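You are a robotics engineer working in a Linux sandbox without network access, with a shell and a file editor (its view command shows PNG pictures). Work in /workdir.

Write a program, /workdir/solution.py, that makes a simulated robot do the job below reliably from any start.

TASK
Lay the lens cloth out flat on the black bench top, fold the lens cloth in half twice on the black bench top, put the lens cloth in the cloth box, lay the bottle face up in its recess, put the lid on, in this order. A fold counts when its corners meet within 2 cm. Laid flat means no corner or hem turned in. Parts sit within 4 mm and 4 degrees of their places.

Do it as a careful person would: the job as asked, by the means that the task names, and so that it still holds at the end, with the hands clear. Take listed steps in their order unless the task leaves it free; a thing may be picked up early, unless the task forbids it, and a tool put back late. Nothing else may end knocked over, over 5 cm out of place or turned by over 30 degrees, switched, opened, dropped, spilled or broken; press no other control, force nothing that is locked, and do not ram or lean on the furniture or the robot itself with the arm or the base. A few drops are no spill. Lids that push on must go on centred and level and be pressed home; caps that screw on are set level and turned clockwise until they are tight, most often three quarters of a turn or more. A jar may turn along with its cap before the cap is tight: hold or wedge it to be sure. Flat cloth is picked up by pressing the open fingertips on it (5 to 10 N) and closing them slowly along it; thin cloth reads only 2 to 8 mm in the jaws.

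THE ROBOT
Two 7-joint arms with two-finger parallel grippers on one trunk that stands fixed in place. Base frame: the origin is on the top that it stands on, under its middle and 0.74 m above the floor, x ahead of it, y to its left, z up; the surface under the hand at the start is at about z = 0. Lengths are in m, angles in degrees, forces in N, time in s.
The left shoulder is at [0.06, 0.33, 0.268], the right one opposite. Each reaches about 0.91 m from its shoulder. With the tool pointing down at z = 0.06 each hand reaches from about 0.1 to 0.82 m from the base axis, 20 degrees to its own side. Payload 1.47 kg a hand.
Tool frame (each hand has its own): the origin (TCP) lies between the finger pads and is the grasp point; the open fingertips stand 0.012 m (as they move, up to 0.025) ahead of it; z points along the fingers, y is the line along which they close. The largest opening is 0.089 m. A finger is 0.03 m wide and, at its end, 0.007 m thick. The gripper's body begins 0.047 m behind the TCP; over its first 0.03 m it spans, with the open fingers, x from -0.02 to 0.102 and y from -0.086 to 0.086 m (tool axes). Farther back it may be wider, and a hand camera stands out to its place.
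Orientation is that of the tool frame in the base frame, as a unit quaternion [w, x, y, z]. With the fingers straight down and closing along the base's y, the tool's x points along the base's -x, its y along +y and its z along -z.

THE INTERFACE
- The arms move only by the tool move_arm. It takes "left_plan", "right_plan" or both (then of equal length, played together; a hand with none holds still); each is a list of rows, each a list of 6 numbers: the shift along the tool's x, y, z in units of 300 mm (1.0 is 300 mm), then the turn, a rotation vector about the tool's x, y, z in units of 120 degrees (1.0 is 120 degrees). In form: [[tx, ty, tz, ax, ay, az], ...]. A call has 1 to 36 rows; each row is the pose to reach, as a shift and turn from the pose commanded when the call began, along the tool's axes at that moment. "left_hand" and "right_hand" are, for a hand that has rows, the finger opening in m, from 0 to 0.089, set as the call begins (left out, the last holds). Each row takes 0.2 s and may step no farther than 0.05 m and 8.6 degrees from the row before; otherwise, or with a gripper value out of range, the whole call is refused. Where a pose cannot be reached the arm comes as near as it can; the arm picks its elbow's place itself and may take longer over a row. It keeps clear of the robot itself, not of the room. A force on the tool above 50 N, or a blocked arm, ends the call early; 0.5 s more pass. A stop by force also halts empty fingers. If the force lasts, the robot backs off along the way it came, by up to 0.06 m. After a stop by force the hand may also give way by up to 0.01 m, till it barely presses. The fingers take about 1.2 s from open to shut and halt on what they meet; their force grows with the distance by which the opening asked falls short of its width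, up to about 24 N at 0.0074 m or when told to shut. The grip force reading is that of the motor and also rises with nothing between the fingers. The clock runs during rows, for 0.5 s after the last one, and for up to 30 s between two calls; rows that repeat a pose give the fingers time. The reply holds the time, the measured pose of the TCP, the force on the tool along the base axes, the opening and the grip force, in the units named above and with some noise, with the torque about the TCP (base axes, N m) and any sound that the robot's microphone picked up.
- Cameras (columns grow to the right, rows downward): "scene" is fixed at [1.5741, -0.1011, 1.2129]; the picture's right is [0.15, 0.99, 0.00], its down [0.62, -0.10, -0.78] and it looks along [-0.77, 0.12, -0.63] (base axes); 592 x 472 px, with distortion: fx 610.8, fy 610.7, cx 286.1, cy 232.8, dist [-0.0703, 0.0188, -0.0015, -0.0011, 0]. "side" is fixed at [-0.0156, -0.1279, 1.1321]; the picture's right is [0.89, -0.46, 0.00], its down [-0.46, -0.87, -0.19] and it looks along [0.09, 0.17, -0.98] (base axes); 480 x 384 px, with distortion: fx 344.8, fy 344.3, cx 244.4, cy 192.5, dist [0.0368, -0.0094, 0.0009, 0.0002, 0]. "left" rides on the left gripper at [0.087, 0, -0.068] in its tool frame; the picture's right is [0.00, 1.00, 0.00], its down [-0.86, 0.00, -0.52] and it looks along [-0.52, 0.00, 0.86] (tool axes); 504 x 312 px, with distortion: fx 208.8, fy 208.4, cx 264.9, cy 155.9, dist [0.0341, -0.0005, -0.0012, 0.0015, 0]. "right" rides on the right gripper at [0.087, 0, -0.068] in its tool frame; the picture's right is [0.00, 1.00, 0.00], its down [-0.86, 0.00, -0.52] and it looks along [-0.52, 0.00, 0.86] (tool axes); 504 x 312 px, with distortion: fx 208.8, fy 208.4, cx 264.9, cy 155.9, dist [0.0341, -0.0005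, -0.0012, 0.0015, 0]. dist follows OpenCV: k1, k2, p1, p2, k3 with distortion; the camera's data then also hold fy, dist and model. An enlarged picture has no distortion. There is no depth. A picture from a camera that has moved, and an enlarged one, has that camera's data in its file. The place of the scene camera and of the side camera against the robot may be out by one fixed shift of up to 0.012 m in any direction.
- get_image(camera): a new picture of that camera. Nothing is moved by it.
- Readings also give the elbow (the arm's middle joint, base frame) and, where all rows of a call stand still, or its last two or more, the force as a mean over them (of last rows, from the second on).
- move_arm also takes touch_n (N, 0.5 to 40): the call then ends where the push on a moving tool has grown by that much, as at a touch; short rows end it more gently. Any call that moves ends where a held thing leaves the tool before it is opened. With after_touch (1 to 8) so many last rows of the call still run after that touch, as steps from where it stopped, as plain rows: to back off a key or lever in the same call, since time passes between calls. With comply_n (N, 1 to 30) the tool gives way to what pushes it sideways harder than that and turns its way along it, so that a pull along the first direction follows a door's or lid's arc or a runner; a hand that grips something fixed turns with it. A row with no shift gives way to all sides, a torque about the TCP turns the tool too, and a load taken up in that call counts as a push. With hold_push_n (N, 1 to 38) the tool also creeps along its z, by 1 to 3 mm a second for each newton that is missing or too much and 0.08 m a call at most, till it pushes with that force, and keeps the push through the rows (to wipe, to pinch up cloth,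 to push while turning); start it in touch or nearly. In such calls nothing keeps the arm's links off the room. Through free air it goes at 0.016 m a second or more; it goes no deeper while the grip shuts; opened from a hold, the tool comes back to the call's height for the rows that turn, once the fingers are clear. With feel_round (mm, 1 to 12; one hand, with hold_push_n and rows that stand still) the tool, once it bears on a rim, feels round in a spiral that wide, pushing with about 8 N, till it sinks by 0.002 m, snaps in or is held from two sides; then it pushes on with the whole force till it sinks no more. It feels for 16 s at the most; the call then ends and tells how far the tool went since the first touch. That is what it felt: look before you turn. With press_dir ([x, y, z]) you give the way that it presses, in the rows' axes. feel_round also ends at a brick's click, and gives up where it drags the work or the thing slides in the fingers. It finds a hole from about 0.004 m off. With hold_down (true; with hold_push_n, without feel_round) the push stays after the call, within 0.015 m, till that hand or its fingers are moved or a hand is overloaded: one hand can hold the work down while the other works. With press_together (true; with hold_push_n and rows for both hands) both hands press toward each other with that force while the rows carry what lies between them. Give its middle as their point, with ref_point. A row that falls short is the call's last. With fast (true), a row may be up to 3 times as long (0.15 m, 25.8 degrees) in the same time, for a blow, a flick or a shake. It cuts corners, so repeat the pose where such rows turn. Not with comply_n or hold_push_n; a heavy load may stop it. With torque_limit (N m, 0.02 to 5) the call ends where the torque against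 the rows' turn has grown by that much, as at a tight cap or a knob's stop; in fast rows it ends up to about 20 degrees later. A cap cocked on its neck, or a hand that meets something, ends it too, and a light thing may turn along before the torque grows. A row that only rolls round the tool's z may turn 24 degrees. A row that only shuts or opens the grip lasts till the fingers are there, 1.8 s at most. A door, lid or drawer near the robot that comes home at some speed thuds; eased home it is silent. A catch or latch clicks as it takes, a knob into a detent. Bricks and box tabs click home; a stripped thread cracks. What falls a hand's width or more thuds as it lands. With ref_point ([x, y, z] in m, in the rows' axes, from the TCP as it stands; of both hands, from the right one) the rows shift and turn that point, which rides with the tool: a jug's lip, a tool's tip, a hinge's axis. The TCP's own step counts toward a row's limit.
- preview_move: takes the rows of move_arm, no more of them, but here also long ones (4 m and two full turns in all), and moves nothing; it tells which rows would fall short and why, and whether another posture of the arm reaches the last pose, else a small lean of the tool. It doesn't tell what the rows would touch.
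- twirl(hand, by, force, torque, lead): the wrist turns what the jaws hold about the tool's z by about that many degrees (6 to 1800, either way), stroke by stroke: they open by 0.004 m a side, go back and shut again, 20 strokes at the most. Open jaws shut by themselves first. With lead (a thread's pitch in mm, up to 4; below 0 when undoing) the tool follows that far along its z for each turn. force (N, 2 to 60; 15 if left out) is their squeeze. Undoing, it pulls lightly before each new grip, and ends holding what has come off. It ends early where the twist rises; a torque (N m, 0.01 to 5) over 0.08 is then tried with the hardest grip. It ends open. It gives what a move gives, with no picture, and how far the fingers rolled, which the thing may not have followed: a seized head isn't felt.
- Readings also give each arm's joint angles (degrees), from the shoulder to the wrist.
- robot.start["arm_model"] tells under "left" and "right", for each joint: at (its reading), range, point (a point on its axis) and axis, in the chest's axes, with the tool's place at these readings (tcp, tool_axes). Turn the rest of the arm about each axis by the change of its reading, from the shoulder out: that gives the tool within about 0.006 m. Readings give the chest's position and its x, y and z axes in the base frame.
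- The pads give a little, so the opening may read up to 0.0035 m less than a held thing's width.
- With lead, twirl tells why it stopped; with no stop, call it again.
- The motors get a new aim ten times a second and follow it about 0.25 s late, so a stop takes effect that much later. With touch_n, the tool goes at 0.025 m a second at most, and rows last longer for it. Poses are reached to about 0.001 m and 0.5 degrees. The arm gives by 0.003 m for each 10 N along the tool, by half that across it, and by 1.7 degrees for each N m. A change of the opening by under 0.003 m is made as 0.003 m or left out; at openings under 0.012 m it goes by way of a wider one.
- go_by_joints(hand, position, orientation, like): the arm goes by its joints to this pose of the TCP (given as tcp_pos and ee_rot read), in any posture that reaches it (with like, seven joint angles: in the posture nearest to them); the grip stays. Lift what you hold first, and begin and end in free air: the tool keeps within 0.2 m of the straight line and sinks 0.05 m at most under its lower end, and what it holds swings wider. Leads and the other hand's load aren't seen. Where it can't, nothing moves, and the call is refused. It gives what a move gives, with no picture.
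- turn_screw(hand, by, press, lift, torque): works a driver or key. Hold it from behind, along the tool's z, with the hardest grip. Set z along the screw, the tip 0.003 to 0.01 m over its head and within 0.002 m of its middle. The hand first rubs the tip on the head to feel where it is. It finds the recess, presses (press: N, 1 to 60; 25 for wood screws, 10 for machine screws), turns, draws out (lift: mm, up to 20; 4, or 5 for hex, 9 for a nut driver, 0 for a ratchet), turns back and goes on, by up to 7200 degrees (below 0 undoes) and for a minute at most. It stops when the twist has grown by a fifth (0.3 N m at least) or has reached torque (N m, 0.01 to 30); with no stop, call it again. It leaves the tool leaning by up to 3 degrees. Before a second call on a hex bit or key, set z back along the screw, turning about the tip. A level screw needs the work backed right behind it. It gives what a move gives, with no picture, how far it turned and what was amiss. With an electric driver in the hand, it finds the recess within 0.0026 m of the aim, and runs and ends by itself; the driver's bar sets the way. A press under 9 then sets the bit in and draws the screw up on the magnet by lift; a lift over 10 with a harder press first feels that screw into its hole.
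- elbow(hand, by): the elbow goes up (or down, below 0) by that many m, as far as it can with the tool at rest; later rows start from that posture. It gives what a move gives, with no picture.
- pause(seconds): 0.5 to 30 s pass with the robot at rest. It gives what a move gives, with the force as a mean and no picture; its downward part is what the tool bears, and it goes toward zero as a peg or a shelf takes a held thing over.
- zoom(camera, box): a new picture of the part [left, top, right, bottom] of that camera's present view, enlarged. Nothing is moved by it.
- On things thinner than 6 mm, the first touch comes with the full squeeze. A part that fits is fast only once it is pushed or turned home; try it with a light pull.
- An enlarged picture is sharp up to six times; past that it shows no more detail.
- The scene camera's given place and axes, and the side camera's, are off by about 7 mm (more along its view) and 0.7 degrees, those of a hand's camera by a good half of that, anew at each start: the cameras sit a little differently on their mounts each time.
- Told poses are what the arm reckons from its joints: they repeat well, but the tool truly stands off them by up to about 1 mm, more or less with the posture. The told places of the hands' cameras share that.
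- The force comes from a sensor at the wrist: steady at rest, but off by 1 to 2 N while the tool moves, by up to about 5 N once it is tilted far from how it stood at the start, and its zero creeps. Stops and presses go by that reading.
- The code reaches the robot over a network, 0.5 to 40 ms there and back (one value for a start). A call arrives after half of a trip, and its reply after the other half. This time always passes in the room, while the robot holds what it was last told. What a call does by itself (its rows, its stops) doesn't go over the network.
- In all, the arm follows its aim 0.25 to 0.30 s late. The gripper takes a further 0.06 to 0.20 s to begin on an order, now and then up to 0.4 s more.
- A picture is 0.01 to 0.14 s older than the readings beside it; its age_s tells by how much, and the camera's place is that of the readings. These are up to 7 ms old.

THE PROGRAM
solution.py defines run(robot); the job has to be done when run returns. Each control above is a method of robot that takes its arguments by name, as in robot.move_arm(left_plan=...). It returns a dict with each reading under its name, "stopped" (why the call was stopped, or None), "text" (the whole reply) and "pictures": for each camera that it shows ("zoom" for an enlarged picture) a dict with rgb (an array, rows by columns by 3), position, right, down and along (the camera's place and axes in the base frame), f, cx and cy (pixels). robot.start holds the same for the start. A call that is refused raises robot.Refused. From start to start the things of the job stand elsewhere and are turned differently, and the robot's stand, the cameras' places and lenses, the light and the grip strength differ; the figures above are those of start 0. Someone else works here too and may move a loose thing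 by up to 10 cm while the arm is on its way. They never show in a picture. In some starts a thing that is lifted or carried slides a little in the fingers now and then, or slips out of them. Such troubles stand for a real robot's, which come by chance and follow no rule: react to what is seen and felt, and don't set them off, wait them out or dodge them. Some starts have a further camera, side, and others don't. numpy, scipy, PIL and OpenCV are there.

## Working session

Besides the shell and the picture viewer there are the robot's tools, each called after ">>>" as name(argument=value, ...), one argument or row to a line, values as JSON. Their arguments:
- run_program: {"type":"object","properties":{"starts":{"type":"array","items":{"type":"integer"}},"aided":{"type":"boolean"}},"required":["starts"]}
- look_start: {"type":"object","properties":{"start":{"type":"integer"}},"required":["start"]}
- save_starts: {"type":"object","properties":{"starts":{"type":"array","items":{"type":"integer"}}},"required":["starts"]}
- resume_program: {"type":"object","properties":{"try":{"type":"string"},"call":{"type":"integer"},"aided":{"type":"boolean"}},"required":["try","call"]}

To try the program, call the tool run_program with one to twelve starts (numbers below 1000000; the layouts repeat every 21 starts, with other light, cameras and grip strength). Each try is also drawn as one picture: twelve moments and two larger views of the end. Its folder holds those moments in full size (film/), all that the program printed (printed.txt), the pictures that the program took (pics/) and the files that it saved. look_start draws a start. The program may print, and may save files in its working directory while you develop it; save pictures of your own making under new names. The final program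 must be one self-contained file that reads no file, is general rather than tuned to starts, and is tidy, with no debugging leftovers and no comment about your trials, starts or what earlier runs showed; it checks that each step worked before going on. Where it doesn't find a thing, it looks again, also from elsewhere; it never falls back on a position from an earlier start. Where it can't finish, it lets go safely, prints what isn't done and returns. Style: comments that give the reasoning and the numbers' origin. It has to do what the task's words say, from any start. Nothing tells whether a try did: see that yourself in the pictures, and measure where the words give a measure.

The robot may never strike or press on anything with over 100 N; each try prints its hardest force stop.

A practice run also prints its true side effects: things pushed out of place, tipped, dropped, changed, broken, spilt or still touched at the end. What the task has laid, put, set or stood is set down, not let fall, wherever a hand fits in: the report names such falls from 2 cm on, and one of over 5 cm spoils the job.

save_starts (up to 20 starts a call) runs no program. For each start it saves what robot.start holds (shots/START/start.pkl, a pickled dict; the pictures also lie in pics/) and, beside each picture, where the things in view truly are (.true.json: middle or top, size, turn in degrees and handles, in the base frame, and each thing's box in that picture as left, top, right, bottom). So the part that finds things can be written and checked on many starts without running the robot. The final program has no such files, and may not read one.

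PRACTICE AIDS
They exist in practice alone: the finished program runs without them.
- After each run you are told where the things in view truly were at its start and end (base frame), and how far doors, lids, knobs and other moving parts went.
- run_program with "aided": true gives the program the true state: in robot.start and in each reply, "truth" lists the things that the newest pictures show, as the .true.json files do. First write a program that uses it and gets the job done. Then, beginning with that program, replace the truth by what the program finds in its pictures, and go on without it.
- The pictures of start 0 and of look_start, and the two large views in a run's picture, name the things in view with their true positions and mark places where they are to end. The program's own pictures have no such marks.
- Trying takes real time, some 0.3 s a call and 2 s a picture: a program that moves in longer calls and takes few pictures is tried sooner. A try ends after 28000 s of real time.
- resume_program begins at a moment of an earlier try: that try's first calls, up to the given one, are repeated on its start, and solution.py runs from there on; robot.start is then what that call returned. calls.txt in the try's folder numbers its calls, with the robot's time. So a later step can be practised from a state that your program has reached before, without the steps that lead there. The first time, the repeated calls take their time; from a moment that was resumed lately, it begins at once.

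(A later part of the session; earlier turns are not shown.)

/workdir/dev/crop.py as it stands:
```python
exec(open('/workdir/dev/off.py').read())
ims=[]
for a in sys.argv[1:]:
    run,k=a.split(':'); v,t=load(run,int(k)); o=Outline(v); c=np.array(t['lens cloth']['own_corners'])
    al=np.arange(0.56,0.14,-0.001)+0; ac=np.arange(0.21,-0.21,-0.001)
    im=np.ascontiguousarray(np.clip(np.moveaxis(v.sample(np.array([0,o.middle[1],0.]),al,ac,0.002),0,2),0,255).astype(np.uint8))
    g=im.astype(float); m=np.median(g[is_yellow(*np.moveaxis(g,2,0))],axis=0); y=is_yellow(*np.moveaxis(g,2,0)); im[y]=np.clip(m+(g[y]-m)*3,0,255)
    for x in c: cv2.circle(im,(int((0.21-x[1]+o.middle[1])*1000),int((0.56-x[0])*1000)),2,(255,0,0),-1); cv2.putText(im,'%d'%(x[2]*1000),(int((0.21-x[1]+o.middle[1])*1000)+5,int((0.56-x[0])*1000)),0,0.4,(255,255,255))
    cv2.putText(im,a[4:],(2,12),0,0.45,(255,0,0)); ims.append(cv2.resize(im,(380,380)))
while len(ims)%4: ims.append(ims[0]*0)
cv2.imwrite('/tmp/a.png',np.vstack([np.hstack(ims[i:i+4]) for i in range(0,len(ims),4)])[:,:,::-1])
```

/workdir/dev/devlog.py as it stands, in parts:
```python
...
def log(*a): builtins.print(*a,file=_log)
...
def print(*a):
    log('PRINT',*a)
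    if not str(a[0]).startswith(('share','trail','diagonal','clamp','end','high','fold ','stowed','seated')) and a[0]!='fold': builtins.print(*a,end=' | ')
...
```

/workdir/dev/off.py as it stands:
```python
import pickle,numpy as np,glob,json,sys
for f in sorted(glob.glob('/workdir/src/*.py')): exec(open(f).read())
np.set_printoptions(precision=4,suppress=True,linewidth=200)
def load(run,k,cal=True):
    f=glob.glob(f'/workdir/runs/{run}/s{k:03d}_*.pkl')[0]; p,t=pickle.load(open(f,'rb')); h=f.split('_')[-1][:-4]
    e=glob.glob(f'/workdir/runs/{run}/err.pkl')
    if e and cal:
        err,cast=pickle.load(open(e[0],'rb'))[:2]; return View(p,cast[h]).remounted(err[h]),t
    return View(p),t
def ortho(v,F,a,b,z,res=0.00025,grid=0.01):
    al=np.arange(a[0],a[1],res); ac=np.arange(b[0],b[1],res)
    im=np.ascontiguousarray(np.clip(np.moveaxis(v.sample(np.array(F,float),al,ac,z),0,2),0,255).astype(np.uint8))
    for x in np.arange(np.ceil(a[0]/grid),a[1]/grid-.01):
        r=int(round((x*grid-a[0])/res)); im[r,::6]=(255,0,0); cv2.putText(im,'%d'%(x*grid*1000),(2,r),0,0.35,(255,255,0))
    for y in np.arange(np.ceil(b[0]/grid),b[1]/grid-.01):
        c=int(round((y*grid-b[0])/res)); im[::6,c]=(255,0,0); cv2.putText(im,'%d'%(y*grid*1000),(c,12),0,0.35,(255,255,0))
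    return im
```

>>> run_program(
  starts=[42,43,44,45,46,47,48,49,50,51,52,53],
  aided=true,
)

```text
start 42: the program ran to its end; ended at 1050 s after 636 calls; force stops 0; side effects: lens cloth is still touched; picture: runs/060_start42/film.png
truly, at the start (base frame, m): lens cloth middle [0.198, 0.12, 0.018], its own corners [[0.213, 0.042, 0.001], [0.172, 0.126, 0.001], [0.149, 0.259, 0.001], [0.158, 0.145, 0.028]], 19% lying open; black bench top top [0.165, 0.13, 0.0], turned 90.0 degrees; cloth box top [0.343, 0.48, 0.004], turned 90.0 degrees; cleaner bottle middle [0.095, -0.173, 0.014], turned 38.0 degrees; box lid middle [0.348, -0.169, 0.019], turned 165.0 degrees; cloth box middle [0.305, 0.48, 0.025], turned 90.0 degrees
truly, at the end (base frame, m): lens cloth middle [0.416, 0.031, -0.006], its own corners [[0.271, 0.191, 0.001], [0.284, -0.096, 0.001], [0.53, -0.127, -0.053], [0.517, 0.181, -0.061]], 84% lying open; black bench top top [0.165, 0.13, 0.0], turned 90.0 degrees; cloth box top [0.343, 0.48, 0.004], turned 90.0 degrees; cleaner bottle middle [0.095, -0.173, 0.014], turned 38.0 degrees; box lid middle [0.386, -0.348, 0.019], turned 89.0 degrees; cloth box middle [0.305, 0.48, 0.025], turned 90.0 degrees
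unfurl#50 way 1 2 | spread#170 smooth#207 smooth#248 way -1 -6 | spread#277 smooth#315 draw#331 smooth#341 draw#370 draw#380 way -1 -84 | spread#390 smooth#428 draw#443 draw#451 smooth#460 draw#491 laying the cloth flat: stopped in row 3 (left hand): the held thing left the tool; the commanded pose is now the measured one | way -1 86 | spread#503 smooth#539 draw#555 smooth#563 draw#592 way -1 -85 | spread#603 EXC SystemError('cap')

start 43: the program ran to its end; ended at 888 s after 525 calls; force stops 0; side effects: none; picture: runs/060_start43/film.png
truly, at the start (base frame, m): lens cloth middle [0.234, -0.017, 0.021], its own corners [[0.276, -0.08, 0.001], [0.208, -0.026, 0.001], [0.163, 0.104, 0.001], [0.221, -0.018, 0.063]], 18% lying open; black bench top top [0.165, 0.03, 0.0], turned 90.0 degrees; cloth box top [0.343, 0.38, 0.004], turned 90.0 degrees; cleaner bottle middle [0.036, -0.148, 0.014], turned -133.0 degrees; box lid middle [0.333, -0.354, 0.019], turned -161.0 degrees; cloth box middle [0.305, 0.38, 0.025], turned 90.0 degrees
truly, at the end (base frame, m): lens cloth middle [0.333, 0.396, 0.009], its own corners [[0.42, 0.454, 0.011], [0.417, 0.453, 0.012], [0.419, 0.46, 0.006], [0.423, 0.453, 0.005]], 27% lying open; black bench top top [0.165, 0.03, 0.0], turned 90.0 degrees; cloth box top [0.341, 0.382, 0.004], turned 90.0 degrees; cleaner bottle middle [0.202, 0.385, 0.018], turned -91.0 degrees; box lid middle [0.304, 0.382, 0.061], turned -90.0 degrees; cloth box middle [0.303, 0.383, 0.025], turned 90.0 degrees; yellow test lead middle [0.373, 0.786, 0.003]; yellow lead plug middle [0.253, 0.764, 0.006], turned 90.0 degrees
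unfurl#47 smooth#109 way 1 1 | spread#110 smooth#143 draw#172 smooth#181 draw#197 way -1 -4 | spread#208 smooth#246 draw#246 smooth#254 smooth#269 draw#284 way -1 89 | spread#294 smooth#332 draw#347 first_fold#355 TRUE miss 0.007 | second_fold#376 TRUE miss 0.012 | stow#409 TRUE miss 0.009 | pack_bottle#438 moving the bottle: the bottle is not in the fingers | close_box#487 DONE 525 888.2 |

start 44: the program ran to its end; ended at 654 s after 382 calls; force stops 1, the hardest at 50 N; side effects: none; picture: runs/060_start44/film.png
truly, at the start (base frame, m): lens cloth middle [0.244, 0.02, 0.02], its own corners [[0.269, -0.047, 0.001], [0.246, 0.034, 0.001], [0.214, 0.162, 0.001], [0.307, 0.047, 0.001]], 20% lying open; black bench top top [0.165, 0.03, 0.0], turned 90.0 degrees; cloth box top [0.343, 0.38, 0.004], turned 90.0 degrees; cleaner bottle middle [0.023, -0.206, 0.014], turned -93.0 degrees; box lid middle [0.332, -0.409, 0.019], turned 87.0 degrees; cloth box middle [0.305, 0.38, 0.025], turned 90.0 degrees
truly, at the end (base frame, m): lens cloth middle [0.327, 0.391, 0.012], its own corners [[0.41, 0.455, 0.009], [0.407, 0.45, 0.018], [0.403, 0.45, 0.017], [0.411, 0.453, 0.008]], 25% lying open; black bench top top [0.165, 0.03, 0.0], turned 90.0 degrees; cloth box top [0.343, 0.384, 0.004], turned 90.0 degrees; cleaner bottle middle [0.205, 0.387, 0.018], turned -90.0 degrees; box lid middle [0.305, 0.385, 0.061], turned 90.0 degrees; cloth box middle [0.305, 0.384, 0.025], turned 90.0 degrees; yellow test lead middle [0.373, 0.786, 0.003]
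unfurl#34 smooth#99 laying the cloth flat: stopped in row 1 (left hand): the force on the tool passed its limit at 50 N (the readings are from after the stop); the commanded pose is now the measured one | way 1 -79 | spread#109 way -1 -90 | spread#147 smooth#185 draw#201 first_fold#209 TRUE miss 0.004 | second_fold#230 TRUE miss 0.013 | stow#263 TRUE miss 0.012 | pack_bottle#292 moving the bottle: stopped in row 10 (right hand): the held thing left the tool; the commanded pose is now the measured one | close_box#344 DONE 382 653.7 |

start 45: the program ran to its end; ended at 1051 s after 616 calls; force stops 0; side effects: lens cloth is still touched; picture: runs/060_start45/film.png
truly, at the start (base frame, m): lens cloth middle [0.309, -0.167, 0.02], its own corners [[0.348, -0.232, 0.001], [0.278, -0.173, 0.011], [0.236, -0.047, 0.001], [0.305, -0.158, 0.071]], 19% lying open; black bench top top [0.165, -0.17, 0.0], turned 90.0 degrees; cloth box top [0.343, 0.18, 0.004], turned 90.0 degrees; cleaner bottle middle [0.108, -0.567, 0.014], turned 136.0 degrees; box lid middle [0.371, -0.488, 0.019], turned -172.0 degrees; cloth box middle [0.305, 0.18, 0.025], turned 90.0 degrees; red tape gun middle [0.302, -1.043, 0.029], turned -175.0 degrees
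truly, at the end (base frame, m): lens cloth middle [0.389, -0.095, 0.004], its own corners [[0.229, -0.028, 0.007], [0.523, -0.043, -0.013], [0.537, -0.013, 0.005], [0.242, -0.033, 0.021]], 50% lying open; black bench top top [0.165, -0.17, 0.0], turned 90.0 degrees; cloth box top [0.343, 0.18, 0.004], turned 90.0 degrees; cleaner bottle middle [0.108, -0.567, 0.014], turned 136.0 degrees; box lid middle [0.386, -0.468, 0.019], turned -90.0 degrees; cloth box middle [0.305, 0.18, 0.025], turned 90.0 degrees
unfurl#47 unfurl#108 unfurl#167 unfurl#266 unfurl#329 smooth#391 smooth#434 way -1 -95 | spread#476 smooth#513 draw#542 laying the cloth flat: stopped in row 3 (left hand): the held thing left the tool; the commanded pose is now the measured one | draw#553 smooth#563 first_fold#578 TRUE miss 0.030 | second_fold#599 EXC SystemError('cap')

start 46: the program ran to its end; ended at 1051 s after 657 calls; force stops 0; side effects: lens cloth is still touched; picture: runs/060_start46/film.png
truly, at the start (base frame, m): lens cloth middle [0.32, 0.227, 0.02], its own corners [[0.337, 0.152, 0.001], [0.3, 0.224, 0.001], [0.263, 0.365, 0.001], [0.383, 0.222, 0.029]], 22% lying open; black bench top top [0.165, 0.18, 0.0], turned 90.0 degrees; cloth box top [0.343, 0.53, 0.004], turned 90.0 degrees; cleaner bottle middle [0.11, -0.093, 0.014], turned 126.0 degrees; box lid middle [0.317, -0.198, 0.019], turned -174.0 degrees; cloth box middle [0.305, 0.53, 0.025], turned 90.0 degrees
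truly, at the end (base frame, m): lens cloth middle [0.413, 0.055, -0.004], its own corners [[0.561, 0.182, -0.028], [0.292, 0.175, 0.009], [0.268, -0.1, 0.018], [0.553, -0.056, -0.042]], 78% lying open; black bench top top [0.165, 0.18, 0.0], turned 90.0 degrees; cloth box top [0.343, 0.53, 0.004], turned 90.0 degrees; cleaner bottle middle [0.098, -0.112, 0.014], turned -100.0 degrees; box lid middle [0.385, -0.349, 0.019], turned -89.0 degrees; cloth box middle [0.305, 0.53, 0.025], turned 90.0 degrees
unfurl#65 taking the cloth: the cloth could not be pinched | smooth#216 way 1 0 | spread#217 smooth#255 smooth#272 draw#289 draw#299 way -1 83 | spread#309 smooth#341 draw#357 draw#368 smooth#379 draw#397 draw#407 way -1 0 | spread#417 smooth#453 draw#469 draw#480 smooth#491 draw#509 draw#519 way -1 -3 | spread#529 draw#565 draw#573 draw#582 draw#591 smooth#601 draw#601 draw#610 way -1 4 | spread#620 draw#655 EXC SystemError('cap')

start 47: the program ran to its end; ended at 676 s after 420 calls; force stops 0; side effects: none; picture: runs/060_start47/film.png
truly, at the start (base frame, m): lens cloth middle [0.212, 0.088, 0.022], its own corners [[0.271, 0.034, 0.001], [0.192, 0.08, 0.001], [0.086, 0.146, 0.001], [0.159, 0.085, 0.005]], 20% lying open; black bench top top [0.165, 0.03, 0.0], turned 90.0 degrees; cloth box top [0.343, 0.38, 0.004], turned 90.0 degrees; cleaner bottle middle [0.127, -0.17, 0.014], turned -157.0 degrees; box lid middle [0.344, -0.381, 0.019], turned -168.0 degrees; cloth box middle [0.305, 0.38, 0.025], turned 90.0 degrees
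truly, at the end (base frame, m): lens cloth middle [0.337, 0.397, 0.009], its own corners [[0.424, 0.462, 0.005], [0.419, 0.461, 0.007], [0.426, 0.457, 0.007], [0.413, 0.461, 0.009]], 26% lying open; black bench top top [0.165, 0.03, 0.0], turned 90.0 degrees; cloth box top [0.347, 0.382, 0.004], turned 89.0 degrees; cleaner bottle middle [0.21, 0.387, 0.018], turned 89.0 degrees; box lid middle [0.309, 0.383, 0.061], turned -91.0 degrees; cloth box middle [0.309, 0.383, 0.025], turned 89.0 degrees; yellow test lead middle [0.373, 0.786, 0.003]; yellow lead plug middle [0.253, 0.764, 0.006], turned 90.0 degrees
moving the bottle: the fingers met something above the bottle | unfurl#60 way 1 -71 | spread#133 first_fold#170 TRUE miss 0.013 | second_fold#191 TRUE miss 0.014 | stow#224 TRUE miss 0.014 | pack_bottle#253 moving the bottle: stopped in row 7 (right hand): the held thing left the tool; the commanded pose is now the measured one | moving the bottle: stopped in row 16 (right hand): the held thing left the tool; the commanded pose is now the measured one | placing the bottle: stopped in row 3 (left hand): the held thing left the tool; the commanded pose is now the measured one | close_box#355 DONE 420 676.0 |

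start 48: the program ran to its end; ended at 1050 s after 648 calls; force stops 1, the hardest at 50 N; side effects: lens cloth is still touched; picture: runs/060_start48/film.png
truly, at the start (base frame, m): lens cloth middle [0.273, 0.23, 0.021], its own corners [[0.326, 0.176, 0.001], [0.271, 0.2, 0.001], [0.196, 0.344, 0.001], [0.317, 0.267, 0.006]], 19% lying open; black bench top top [0.165, 0.18, 0.0], turned 90.0 degrees; cloth box top [0.343, 0.53, 0.004], turned 90.0 degrees; cleaner bottle middle [0.152, -0.027, 0.014], turned -43.0 degrees; box lid middle [0.375, -0.14, 0.019], turned 179.0 degrees; cloth box middle [0.305, 0.53, 0.025], turned 90.0 degrees
truly, at the end (base frame, m): lens cloth middle [0.472, -0.049, 0.006], its own corners [[0.544, 0.015, 0.009], [0.54, 0.027, 0.013], [0.547, 0.03, 0.017], [0.538, 0.028, 0.006]], 26% lying open; black bench top top [0.165, 0.18, 0.0], turned 90.0 degrees; cloth box top [0.343, 0.53, 0.004], turned 90.0 degrees; cleaner bottle middle [0.098, -0.112, 0.014], turned -100.0 degrees; box lid middle [0.387, -0.346, 0.019], turned 90.0 degrees
moving the bottle: stopped in row 5 (right hand): the held thing left the tool; the commanded pose is now the measured one | unfurl#78 way 1 13 | spread#177 draw#213 way 1 -4 | spread#222 draw#259 smooth#267 smooth#296 way 1 -2 | spread#313 smooth#349 draw#364 draw#372 draw#381 way -1 84 | spread#391 smooth#427 draw#442 draw#454 smooth#466 laying the cloth flat: stopped in row 1 (right hand): the force on the tool passed its limit at 50 N (the readings are from after the stop); the commanded pose is now the measured one | smooth#482 draw#500 laying the cloth flat: stopped in row 3 (left hand): the held thing left the tool; the commanded pose is now the measured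 one | draw#511 way -1 84 | spread#521 smooth#558 draw#574 first_fold#582 TRUE miss 0.017 | second_fold#601 TRUE miss 0.017 | stow#634 EXC SystemError('cap')

start 49: the program ran to its end; ended at 705 s after 429 calls; force stops 0; side effects: none; picture: runs/060_start49/film.png
truly, at the start (base frame, m): lens cloth middle [0.247, -0.172, 0.018], its own corners [[0.288, -0.225, 0.001], [0.217, -0.185, 0.002], [0.144, -0.077, 0.001], [0.309, -0.113, 0.001]], 23% lying open; black bench top top [0.165, -0.17, 0.0], turned 90.0 degrees; cloth box top [0.343, 0.18, 0.004], turned 90.0 degrees; cleaner bottle middle [0.08, -0.568, 0.014], turned -36.0 degrees; box lid middle [0.346, -0.543, 0.019], turned 18.0 degrees; cloth box middle [0.305, 0.18, 0.025], turned 90.0 degrees
truly, at the end (base frame, m): lens cloth middle [0.337, 0.195, 0.008], its own corners [[0.423, 0.251, 0.009], [0.415, 0.253, 0.014], [0.423, 0.262, 0.005], [0.423, 0.256, 0.006]], 27% lying open; black bench top top [0.165, -0.17, 0.0], turned 90.0 degrees; cloth box top [0.344, 0.179, 0.004], turned 90.0 degrees; cleaner bottle middle [0.207, 0.178, 0.018], turned 90.0 degrees; box lid middle [0.307, 0.179, 0.061], turned 90.0 degrees; yellow test lead middle [0.373, 0.586, 0.003]; yellow lead plug middle [0.253, 0.564, 0.006], turned 90.0 degrees; yellow lead plug middle [0.253, 0.608, 0.006], turned 90.0 degrees; white test lead middle [0.373, 0.696, 0.003]; white lead plug middle [0.253, 0.674, 0.006], turned 90.0 degrees; cloth box middle [0.306, 0.18, 0.025], turned 90.0 degrees; white lead plug middle [0.253, 0.718, 0.006], turned 90.0 degrees
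unfurl#32 unfurl#101 way 1 -18 | spread#165 smooth#202 draw#231 draw#241 draw#251 draw#261 first_fold#271 TRUE miss 0.009 | second_fold#292 TRUE miss 0.010 | stow#325 TRUE miss 0.016 | pack_bottle#354 close_box#391 DONE 429 704.9 |

start 50: the program ran to its end; ended at 1050 s after 613 calls; force stops 0; side effects: none; picture: runs/060_start50/film.png
truly, at the start (base frame, m): lens cloth middle [0.247, 0.066, 0.02], its own corners [[0.284, 0.001, 0.001], [0.22, 0.058, 0.001], [0.178, 0.186, 0.001], [0.187, 0.1, 0.001]], 18% lying open; black bench top top [0.165, 0.03, 0.0], turned 90.0 degrees; cloth box top [0.343, 0.38, 0.004], turned 90.0 degrees; cleaner bottle middle [0.031, -0.193, 0.014], turned 150.0 degrees; box lid middle [0.296, -0.289, 0.019], turned 1.0 degrees; cloth box middle [0.305, 0.38, 0.025], turned 90.0 degrees
truly, at the end (base frame, m): lens cloth middle [0.317, 0.053, 0.002], its own corners [[0.468, 0.216, 0.001], [0.467, -0.087, 0.003], [0.168, -0.11, 0.003], [0.168, 0.191, 0.001]], 99% lying open; black bench top top [0.165, 0.03, 0.0], turned 90.0 degrees; cloth box top [0.343, 0.38, 0.004], turned 90.0 degrees; cleaner bottle middle [0.031, -0.193, 0.014], turned 150.0 degrees; box lid middle [0.386, -0.347, 0.019], turned 90.0 degrees; cloth box middle [0.305, 0.38, 0.025], turned 90.0 degrees; yellow test lead middle [0.373, 0.786, 0.003]; yellow lead plug middle [0.253, 0.764, 0.006], turned 90.0 degrees
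unfurl#47 smooth#113 way 1 0 | spread#114 smooth#163 draw#192 first_fold#201 TRUE miss 0.021 | second_fold#222 folding the cloth: not all layers are in the fingers | draw#263 way 1 -89 | spread#276 way -1 -1 | spread#314 smooth#350 way -1 0 | spread#351 way 1 1 | spread#386 unfurl#426 smooth#491 smooth#506 way 1 -2 | spread#523 smooth#560 smooth#589 EXC SystemError('cap')

start 51: the program ran to its end; ended at 828 s after 496 calls; force stops 0; side effects: none; picture: runs/060_start51/film.png
truly, at the start (base frame, m): lens cloth middle [0.243, -0.029, 0.022], its own corners [[0.291, -0.098, 0.001], [0.223, -0.034, 0.001], [0.171, 0.092, 0.001], [0.174, -0.012, 0.001]], 18% lying open; black bench top top [0.165, -0.07, 0.0], turned 90.0 degrees; cloth box top [0.343, 0.28, 0.004], turned 90.0 degrees; cleaner bottle middle [0.175, -0.522, 0.014], turned -88.0 degrees; box lid middle [0.367, -0.333, 0.019], turned 13.0 degrees; red tape gun middle [0.302, -0.943, 0.029], turned -175.0 degrees; cloth box middle [0.305, 0.28, 0.025], turned 90.0 degrees
truly, at the end (base frame, m): lens cloth middle [0.337, 0.29, 0.009], its own corners [[0.423, 0.345, 0.015], [0.42, 0.346, 0.023], [0.419, 0.362, 0.005], [0.406, 0.343, 0.014]], 27% lying open; black bench top top [0.165, -0.07, 0.0], turned 90.0 degrees; cloth box top [0.345, 0.28, 0.004], turned 90.0 degrees; cleaner bottle middle [0.208, 0.28, 0.018], turned -90.0 degrees; box lid middle [0.308, 0.28, 0.061], turned -90.0 degrees; cloth box middle [0.307, 0.28, 0.025], turned 90.0 degrees; yellow test lead middle [0.373, 0.686, 0.003]; yellow lead plug middle [0.253, 0.664, 0.006], turned 90.0 degrees; yellow lead plug middle [0.253, 0.708, 0.006], turned 90.0 degrees; white lead plug middle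 [0.253, 0.774, 0.006], turned 90.0 degrees
moving the lid: the lid is not in the fingers | unfurl#59 laying the cloth flat: stopped in row 11 (right hand): the held thing left the tool; the commanded pose is now the measured one | take_stock#114 take_stock#125 unfurl#136 laying the cloth flat: the cloth has slipped | unfurl#199 smooth#258 smooth#273 way 1 3 | spread#274 smooth#311 first_fold#338 TRUE miss 0.027 | second_fold#359 TRUE miss 0.025 | stow#392 TRUE miss 0.025 | pack_bottle#421 close_box#458 DONE 496 827.9 |

start 52: the program ran to its end; ended at 1051 s after 592 calls; force stops 0; side effects: lens cloth is still touched; picture: runs/060_start52/film.png
truly, at the start (base frame, m): lens cloth middle [0.189, -0.127, 0.021], its own corners [[0.215, -0.195, 0.001], [0.161, -0.121, 0.001], [0.132, 0.012, 0.001], [0.191, -0.139, 0.07]], 20% lying open; black bench top top [0.165, -0.17, 0.0], turned 90.0 degrees; cloth box top [0.343, 0.18, 0.004], turned 90.0 degrees; cleaner bottle middle [-0.013, -0.487, 0.014], turned 101.0 degrees; box lid middle [0.288, -0.511, 0.019], turned 0.0 degrees; cloth box middle [0.305, 0.18, 0.025], turned 90.0 degrees
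truly, at the end (base frame, m): lens cloth middle [0.36, -0.273, 0.298], its own corners [[0.368, -0.191, 0.181], [0.372, -0.263, 0.47], [0.376, -0.262, 0.47], [0.394, -0.199, 0.189]], 12% lying open; black bench top top [0.165, -0.17, 0.0], turned 90.0 degrees; cloth box top [0.343, 0.18, 0.004], turned 90.0 degrees; cleaner bottle middle [-0.013, -0.487, 0.014], turned 101.0 degrees; box lid middle [0.385, -0.465, 0.019], turned 90.0 degrees
unfurl#33 way -1 -95 | spread#143 smooth#181 draw#181 smooth#191 first_fold#219 TRUE miss 0.021 | second_fold#240 folding the cloth: the left arm has no room that way | unfurl#278 take_stock#359 way -1 -105 | spread#388 smooth#424 draw#453 smooth#463 draw#491 way 1 0 | spread#502 first_fold#541 TRUE miss 0.016 | second_fold#562 folding the cloth: the left arm has no room that way | EXC SystemError('cap')

start 53: the program ran to its end; ended at 723 s after 441 calls; force stops 0; side effects: none; picture: runs/060_start53/film.png
truly, at the start (base frame, m): lens cloth middle [0.225, 0.092, 0.022], its own corners [[0.242, 0.032, 0.001], [0.194, 0.084, 0.001], [0.18, 0.239, 0.003], [0.233, 0.075, 0.064]], 19% lying open; black bench top top [0.165, 0.08, 0.0], turned 90.0 degrees; cloth box top [0.343, 0.43, 0.004], turned 90.0 degrees; cleaner bottle middle [0.2, -0.237, 0.014], turned -91.0 degrees; box lid middle [0.372, -0.255, 0.019], turned 177.0 degrees; cloth box middle [0.305, 0.43, 0.025], turned 90.0 degrees
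truly, at the end (base frame, m): lens cloth middle [0.332, 0.445, 0.009], its own corners [[0.421, 0.501, 0.01], [0.42, 0.498, 0.016], [0.421, 0.499, 0.018], [0.418, 0.506, 0.005]], 26% lying open; black bench top top [0.165, 0.08, 0.0], turned 90.0 degrees; cloth box top [0.345, 0.432, 0.004], turned 90.0 degrees; cleaner bottle middle [0.208, 0.432, 0.018], turned -90.0 degrees; box lid middle [0.307, 0.432, 0.061], turned 90.0 degrees; cloth box middle [0.307, 0.432, 0.025], turned 90.0 degrees; red tape gun middle [0.301, -0.793, 0.029], turned -175.0 degrees
moving the bottle: stopped in row 8 (right hand): the held thing left the tool; the commanded pose is now the measured one | unfurl#76 way 1 -4 | spread#136 smooth#170 draw#199 draw#211 first_fold#223 TRUE miss 0.009 | second_fold#244 TRUE miss 0.015 | stow#277 TRUE miss 0.015 | pack_bottle#316 moving the bottle: the fingers met something above the bottle | moving the bottle: stopped in row 11 (right hand): the held thing left the tool; the commanded pose is now the measured one | placing the bottle: stopped in row 7 (left hand): the held thing left the tool; the commanded pose is now the measured one | close_box#403 DONE 441 722.9 |
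```

```bash
cd /workdir; cat > dev/t30.py <<'E'
import re,sys
for s in sys.argv[2:]:
    print('==',s); out=[]
    for l in open(f'runs/{sys.argv[1]}_start{s}/log.txt'):
        if l.startswith('STATE'): out.append('\n#%s %s'%tuple(l.split()[1:3]))
        elif l.startswith('PRINT share'):
            v=re.findall(r'-?\d+\.?\d*',l); out.append('s%s str%d g%s e%s'%(v[0],float(v[1])*1e3,','.join(x.rstrip('.') for x in v[2:6]),','.join(x.rstrip('.') for x in v[6:])) if float(v[0])>0.75 else 's'+v[0])
        elif l.startswith('BEGIN'): out.append(l.split()[1])
        elif l.startswith('PRINT'): out.append(re.sub(r'\s+',' ',l[6:70]))
    print(' '.join(out))
E
python3 dev/t30.py 060 42 43 46 48
```

```text
== 42

#49 0.19 s0.18 unfurl trail left 0.286  trail right 0.311  trail left 0.358  trail right 0.362  diagonal 0.28  
#169 0.62 s0.62 way 1 2  spread 
#207 0.96 s0.98 str11 g1,11,14,16 e2,-4,-5,-1 smooth 
#248 0.93 s0.95 str17 g3,3,16,20 e5,-5,-18,-3 smooth 
#276 0.91 s0.92 str26 g3,2,30,25 e5,5,-20,-15 way -1 -6  spread 
#315 0.82 s0.80 str13 g16,6,60,62 e-3,2,2,-2 smooth 
#331 0.9 s0.87 str13 g18,5,46,33 e-1,-0,0,1 draw 
#341 0.99 s1.00 str14 g7,20,5,3 e2,-3,4,-1 smooth 
#370 0.97 s0.99 str17 g1,25,6,3 e-5,-2,4,2 draw 
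#380 0.99 s1.00 str12 g17,6,4,1 e0,3,3,-4 draw 
#389 0.99 s1.00 str16 g2,22,5,2 e3,-2,4,-1 way -1 -84  spread 
#428 0.82 s0.79 str15 g6,22,57,71 e-2,2,1,-1 smooth 
#443 0.9 s0.86 str13 g6,20,32,50 e1,1,1,-1 draw 
#451 0.99 s1.00 str14 g21,5,8,7 e1,-1,7,1 draw 
#460 0.99 s1.01 str14 g21,6,4,7 e3,-1,3,2 smooth 
#491 0.99 s1.00 str15 g21,7,3,5 e5,1,-3,0 draw laying the cloth flat: stopped in row 3 (left hand): the held th 
#502 0.98 s1.00 str14 g20,5,7,5 e-0,3,2,1 way -1 86  spread 
#539 0.83 s0.80 str14 g21,3,55,62 e-1,-0,-2,1 smooth 
#555 0.91 s0.88 str13 g19,4,43,31 e-1,-0,2,0 draw 
#563 0.95 s0.97 str20 g7,13,6,4 e-10,-15,7,4 smooth 
#592 0.96 s0.98 str18 g1,23,7,4 e-12,-6,8,4 draw 
#602 0.99 s1.01 str16 g23,5,4,0 e2,4,3,-4 way -1 -85  spread
== 43

#46 0.18 s0.17 unfurl trail left 0.311  trail right 0.4  diagonal 0.33  
#109 0.53 s0.54 smooth way 1 1  spread 
#143 0.91 s0.90 str13 g4,19,7,7 e0,9,3,-56 smooth 
#172 0.9 s0.89 str19 g1,25,2,9 e-8,-5,7,-52 draw 
#181 0.9 s0.90 str23 g4,31,2,4 e3,-6,4,-55 smooth 
#197 0.9 s0.90 str22 g4,28,2,4 e1,0,5,-56 draw 
#207 0.91 s0.91 str16 g3,6,2,24 e5,-53,-7,17 way -1 -4  spread 
#246 0.73 s0.68 smooth draw 
#254 0.89 s0.90 str16 g2,11,6,3 e-3,-16,1,-46 smooth 
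#269 0.9 s0.91 str16 g3,3,7,7 e-50,-5,-10,5 smooth 
#284 0.9 s0.92 str16 g8,6,3,3 e-3,-12,3,-36 draw 
#293 0.94 s0.95 str5 g5,4,3,7 e7,4,-38,-1 way -1 89  spread 
#332 0.8 s0.77 str7 g6,10,78,66 e-1,1,3,-1 smooth 
#347 0.86 s0.81 str6 g6,10,54,60 e1,2,-0,-2 draw 
#355 1.0 s1.01 str5 g9,3,7,7 e5,0,2,2 first_fold 
#376 0.5 TRUE miss 0.007  fold [ 0.346 -0.061 179.419] 0.0033 [0. 0. 4. 5.] [10. 4. 1. second_fold clamp left 0.0028  clamp right 0.0024  end [ 0.481 -0.054 2.139 0.159]  
#409 0.27 TRUE miss 0.012  fold [ 0.398 -0.051 89.388] 0.0026 [3. 2. 1. 4.] [7. 4. 4. 2.]  stow clamp left 0.0052  TRUE miss 0.009  fold [ 0.332 0.391 79.157] 0.0069 [1. 3. 8. 7.] [2. 4. 5. 2.]  stowed [-0.011 0.01 ]  pack_bottle moving the bottle: the bottle is not in the fingers  high -0.006  high -0.0003  seated [ -0.004 0. -180.365] -0.0022058930433529805  close_box high -0.006  high -0.0003  seated [ 0.001 0.002 179.673] -0.0013886765819116284  DONE 525 888.2 
== 46

#64 0.22 s0.21 unfurl taking the cloth: the cloth could not be pinched  trail left 0.285  trail right 0.32  trail left 0.369  trail right 0.37  diagonal 0.31  
#216 0.67 s0.68 smooth way 1 0  spread 
#255 0.98 s0.99 str17 g3,23,5,5 e-1,-1,4,-2 smooth 
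#272 0.98 s0.99 str17 g23,4,4,3 e1,0,-3,2 smooth 
#289 0.98 s1.00 str17 g23,4,4,2 e1,0,-3,2 draw 
#299 0.98 s1.00 str15 g22,4,6,2 e-2,4,3,-3 draw 
#308 0.98 s1.00 str19 g28,4,4,4 e3,-3,3,-2 way -1 83  spread 
#341 0.8 s0.79 str20 g30,2,49,51 e3,2,-25,-1 smooth 
#357 0.91 s0.89 str18 g26,5,35,12 e7,2,-18,-1 draw 
#368 0.99 s1.01 str20 g2,29,1,6 e3,4,6,-0 draw 
#379 0.99 s1.01 str20 g2,29,1,5 e4,3,5,-0 smooth 
#397 0.99 s1.01 str19 g3,26,1,5 e4,4,1,2 draw 
#407 0.99 s1.01 str16 g23,1,6,2 e3,4,6,-2 draw 
#416 1.0 s1.01 str20 g2,28,1,4 e4,4,4,-0 way -1 0  spread 
#453 0.83 s0.81 str21 g32,1,60,55 e3,-1,-1,1 smooth 
#469 0.92 s0.89 str21 g31,1,44,28 e3,-1,-1,2 draw 
#480 0.99 s1.01 str21 g2,31,1,5 e4,4,6,-1 draw 
#491 0.99 s1.01 str22 g3,31,1,4 e4,4,4,-1 smooth 
#509 0.97 s0.99 str30 g3,42,1,4 e-0,2,6,-1 draw 
#519 0.99 s1.01 str23 g2,32,2,6 e-4,4,5,5 draw 
#528 1.0 s1.01 str24 g2,34,1,4 e3,4,6,-1 way -1 -3  spread 
#565 0.9 s0.88 str28 g37,2,57,11 e3,0,3,1 draw 
#573 0.98 s1.00 str27 g2,37,3,7 e3,3,5,-0 draw 
#582 0.99 s1.00 str27 g2,36,3,4 e4,3,3,-0 draw 
#591 0.99 s1.00 str27 g3,36,2,4 e4,3,2,-0 draw 
#601 0.99 s1.01 str24 g34,2,6,2 e3,5,6,-1 smooth draw 
#610 0.99 s1.01 str26 g2,36,2,5 e4,3,4,0 draw 
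#619 0.99 s1.01 str26 g2,36,2,4 e5,4,3,-1 way -1 4  spread 
#655 0.78 s0.76 str27 g42,2,49,38 e12,1,-55,3 draw
== 48
moving the bottle: stopped in row 5 (right hand): the held thing 
#77 0.19 s0.18 unfurl trail left 0.273  trail right 0.315  trail left 0.413  trail right 0.403  diagonal 0.33  
#176 0.47 s0.47 way 1 13  spread 
#213 0.48 s0.47 draw 
#221 0.49 s0.49 way 1 -4  spread 
#259 0.51 s0.49 draw 
#267 0.56 s0.55 smooth 
#296 0.56 s0.56 smooth 
#312 0.56 s0.55 way 1 -2  spread 
#349 0.88 s0.88 str8 g5,8,22,0 e-11,2,3,-49 smooth 
#364 0.91 s0.89 str33 g4,4,46,41 e3,2,-2,-7 draw 
#372 0.94 s0.96 str35 g6,3,2,44 e6,-4,-4,-4 draw 
#381 0.94 s0.96 str35 g7,3,2,44 e6,-4,-4,-4 draw 
#390 0.94 s0.96 str34 g7,3,1,44 e6,-3,-4,-4 way -1 84  spread 
#427 0.85 s0.81 str13 g6,18,50,68 e3,4,-1,-3 smooth 
#442 0.95 s0.93 str12 g6,18,6,36 e3,5,-0,-3 draw 
#454 0.98 s1.01 str13 g18,2,6,5 e5,-3,3,4 draw 
#466 0.99 s1.01 str13 g18,3,3,5 e7,-3,1,4 smooth laying the cloth flat: stopped in row 1 (right hand): the force  
#482 0.98 s1.01 str13 g19,4,3,5 e9,-1,-4,5 smooth 
#500 0.98 s1.00 str17 g26,4,3,5 e6,-0,-3,4 draw laying the cloth flat: stopped in row 3 (left hand): the held th 
#511 0.99 s1.01 str11 g6,17,2,7 e4,1,4,2 draw 
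#520 0.98 s1.00 str12 g18,3,3,4 e6,-2,1,5 way -1 84  spread 
#558 0.84 s0.81 str14 g19,3,62,55 e3,1,3,-0 smooth 
#574 0.84 s0.81 str3 g4,4,62,57 e-1,2,5,-2 draw 
#582 1.0 s1.01 str5 g5,2,2,6 e6,0,2,1 first_fold 
#601 0.51 TRUE miss 0.017  fold [ 0.344 -0.059 179.762] 0.0043 [6. 0. 3. 4.] [9. 4. 5. 2. second_fold clamp left 0.0023  clamp right 0.0027  end [ 0.485 -0.043 4.513 0.161]  
#634 0.26 TRUE miss 0.017  fold [ 0.403 -0.046 94.378] 0.0014 [2. 3. 1. 1.] [10. 8. 2. 5 stow
```

```bash
cd /workdir; python3 dev/crop.py 060_start42:207 060_start42:248 060_start42:315 060_start42:341 060_start42:460 060_start42:602 060_start46:255 060_start46:379 060_start46:591 060_start48:466 060_start43:143 060_start43:269; python3 dev/t30.py 060 45 50 51 52
```

```text
== 45

#46 0.19 s0.19 unfurl trail right 0.358  trail left 0.389  diagonal 0.31  
#107 0.39 s0.39 unfurl trail right 0.362  trail left 0.377  diagonal 0.3  
#166 0.36 s0.35 unfurl trail right 0.309  trail left 0.327  trail right 0.376  trail left 0.374  diagonal 0.3  
#265 0.37 s0.36 unfurl trail right 0.331  trail left 0.38  diagonal 0.32  
#328 0.37 s0.36 unfurl trail right 0.382  trail left 0.386  diagonal 0.32  
#391 0.55 s0.55 smooth 
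#434 0.59 s0.60 smooth 
#475 0.61 s0.62 way -1 -95  spread 
#513 0.81 s0.80 str10 g15,11,65,56 e-3,0,3,0 smooth 
#542 0.85 s0.83 str4 g6,1,55,48 e1,2,0,-2 draw laying the cloth flat: stopped in row 3 (left hand): the held th 
#553 0.98 s1.00 str16 g1,5,3,23 e2,0,3,-3 draw 
#563 0.99 s1.00 str16 g2,5,3,22 e3,2,2,-3 smooth 
#578 0.99 s1.01 str5 g2,6,3,7 e3,4,-0,-2 first_fold 
#599 0.5 TRUE miss 0.030  fold [ 0.347 -0.093 0.237] 0.006 [1. 7. 1. 1.] [3. 2. 8. 2.]  second_fold clamp left 0.0029 
== 50

#46 0.18 s0.17 unfurl trail left 0.336  trail right 0.408  diagonal 0.35  
#113 0.62 s0.63 smooth way 1 0  spread 
#163 0.97 s0.99 str12 g6,18,9,3 e2,-1,-3,-3 smooth 
#192 0.97 s0.98 str7 g7,12,11,4 e3,-10,-3,2 draw 
#201 0.98 s1.00 str5 g7,8,6,4 e4,-8,2,1 first_fold 
#222 0.5 TRUE miss 0.021  fold [ 0.345 -0.057 0.232] 0.0044 [7. 7. 0. 1.] [ 7. 3. 7. -0 second_fold clamp left 0.002  clamp left 0.002  clamp left 0.002  folding the cloth: not all layers are in the fingers  
#263 0.48 s0.47 draw 
#275 0.51 s0.52 way 1 -89  spread 
#313 0.51 s0.51 way -1 -1  spread 
#350 0.51 s0.51 smooth way -1 0  spread 
#385 0.52 s0.52 way 1 1  spread 
#425 0.51 s0.51 unfurl trail left 0.394  trail right 0.397  diagonal 0.33  
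#491 0.54 s0.54 smooth 
#506 0.54 s0.54 smooth 
#522 0.54 s0.55 way 1 -2  spread 
#560 0.98 s1.00 str12 g18,4,17,5 e-2,1,4,1 smooth 
#589 0.98 s1.00 str10 g15,5,11,5 e1,-0,1,-1 smooth
== 51
moving the lid: the lid is not in the fingers  
#58 0.18 s0.18 unfurl trail left 0.287  trail right 0.372  laying the cloth flat: stopped in row 11 (right hand): the held  take_stock take_stock 
#135 0.34 s0.33 unfurl trail left 0.274  trail right 0.38  laying the cloth flat: the cloth has slipped  
#198 0.36 s0.35 unfurl trail left 0.324  trail right 0.372  diagonal 0.32  
#258 0.62 s0.63 smooth 
#273 0.62 s0.62 smooth way 1 3  spread 
#311 0.96 s0.98 str14 g1,20,14,4 e-0,-2,-7,2 smooth 
#338 0.97 s0.98 str6 g1,9,4,4 e3,-4,-5,-3 first_fold 
#359 0.5 TRUE miss 0.027  fold [ 0.346 -0.059 0.565] 0.0036 [2. 1. 1. 1.] [4. 2. 4. 1.]  second_fold clamp left 0.0033  clamp right 0.0023  end [ 0.491 -0.059 1.065 0.161]  
#392 0.26 TRUE miss 0.025  fold [ 0.409 -0.06 90.745] 0.0014 [3. 2. 2. 2.] [5. 2. 4. 6.]  stow clamp left 0.0056  TRUE miss 0.025  fold [ 0.331 0.287 81.674] 0.0053 [1. 1. 6. 5.] [ 0. 2. 14. 5 stowed [-0.012 0.007]  pack_bottle high -0.006  high -0.0003  seated [ 0. -0.001 -180.136] -0.0012581757066826562  close_box high -0.006  high -0.0  seated [ 0.003 -0.001 0.493] -0.0008451115496804842  DONE 496 827.9 
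== 52

#32 0.2 s0.21 unfurl trail right 0.271  trail left 0.3  trail right 0.339  trail left 0.385  diagonal 0.32  
#142 0.64 s0.66 way -1 -95  spread 
#181 0.82 s0.81 str3 g4,5,60,62 e-2,0,1,-1 smooth draw 
#191 0.98 s1.01 str8 g5,4,12,7 e7,-1,0,3 smooth 
#219 1.0 s1.01 str3 g5,4,3,5 e7,2,-1,-0 first_fold 
#240 0.5 TRUE miss 0.021  fold [ 0.343 -0.091 179.314] 0.0037 [0. 1. 3. 3.] [8. 2. 4. 6. second_fold clamp left 0.0029  clamp right 0.0127  end [ 0.473 -0.082 3.239 0.161]  folding the cloth: the left arm has no room that way  
#277 0.36 s0.35 unfurl trail left 0.317  trail right 0.373  trail left 0.373  diagonal 0.32  take_stock 
#387 0.54 s0.55 way -1 -105  spread 
#424 0.82 s0.81 str11 g10,17,53,56 e-3,3,2,-1 smooth 
#453 0.86 s0.84 str10 g3,14,48,50 e-0,-1,2,1 draw 
#463 1.0 s1.02 str12 g16,2,10,5 e5,0,4,4 smooth 
#491 1.0 s1.02 str8 g9,1,1,4 e1,4,2,2 draw 
#501 1.0 s1.02 str12 g14,2,3,5 e4,1,5,3 way 1 0  spread 
#541 0.96 s0.98 str7 g7,8,7,9 e4,-14,-3,-1 first_fold 
#562 0.49 TRUE miss 0.016  fold [ 0.343 -0.09 179.727] 0.0065 [1. 1. 9. 7.] [3. 4. 8. 3. second_fold clamp left 0.0029  clamp right 0.0029  end [ 0.473 -0.077 5.724 0.162]  folding the cloth: the left arm has no room that way 
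```

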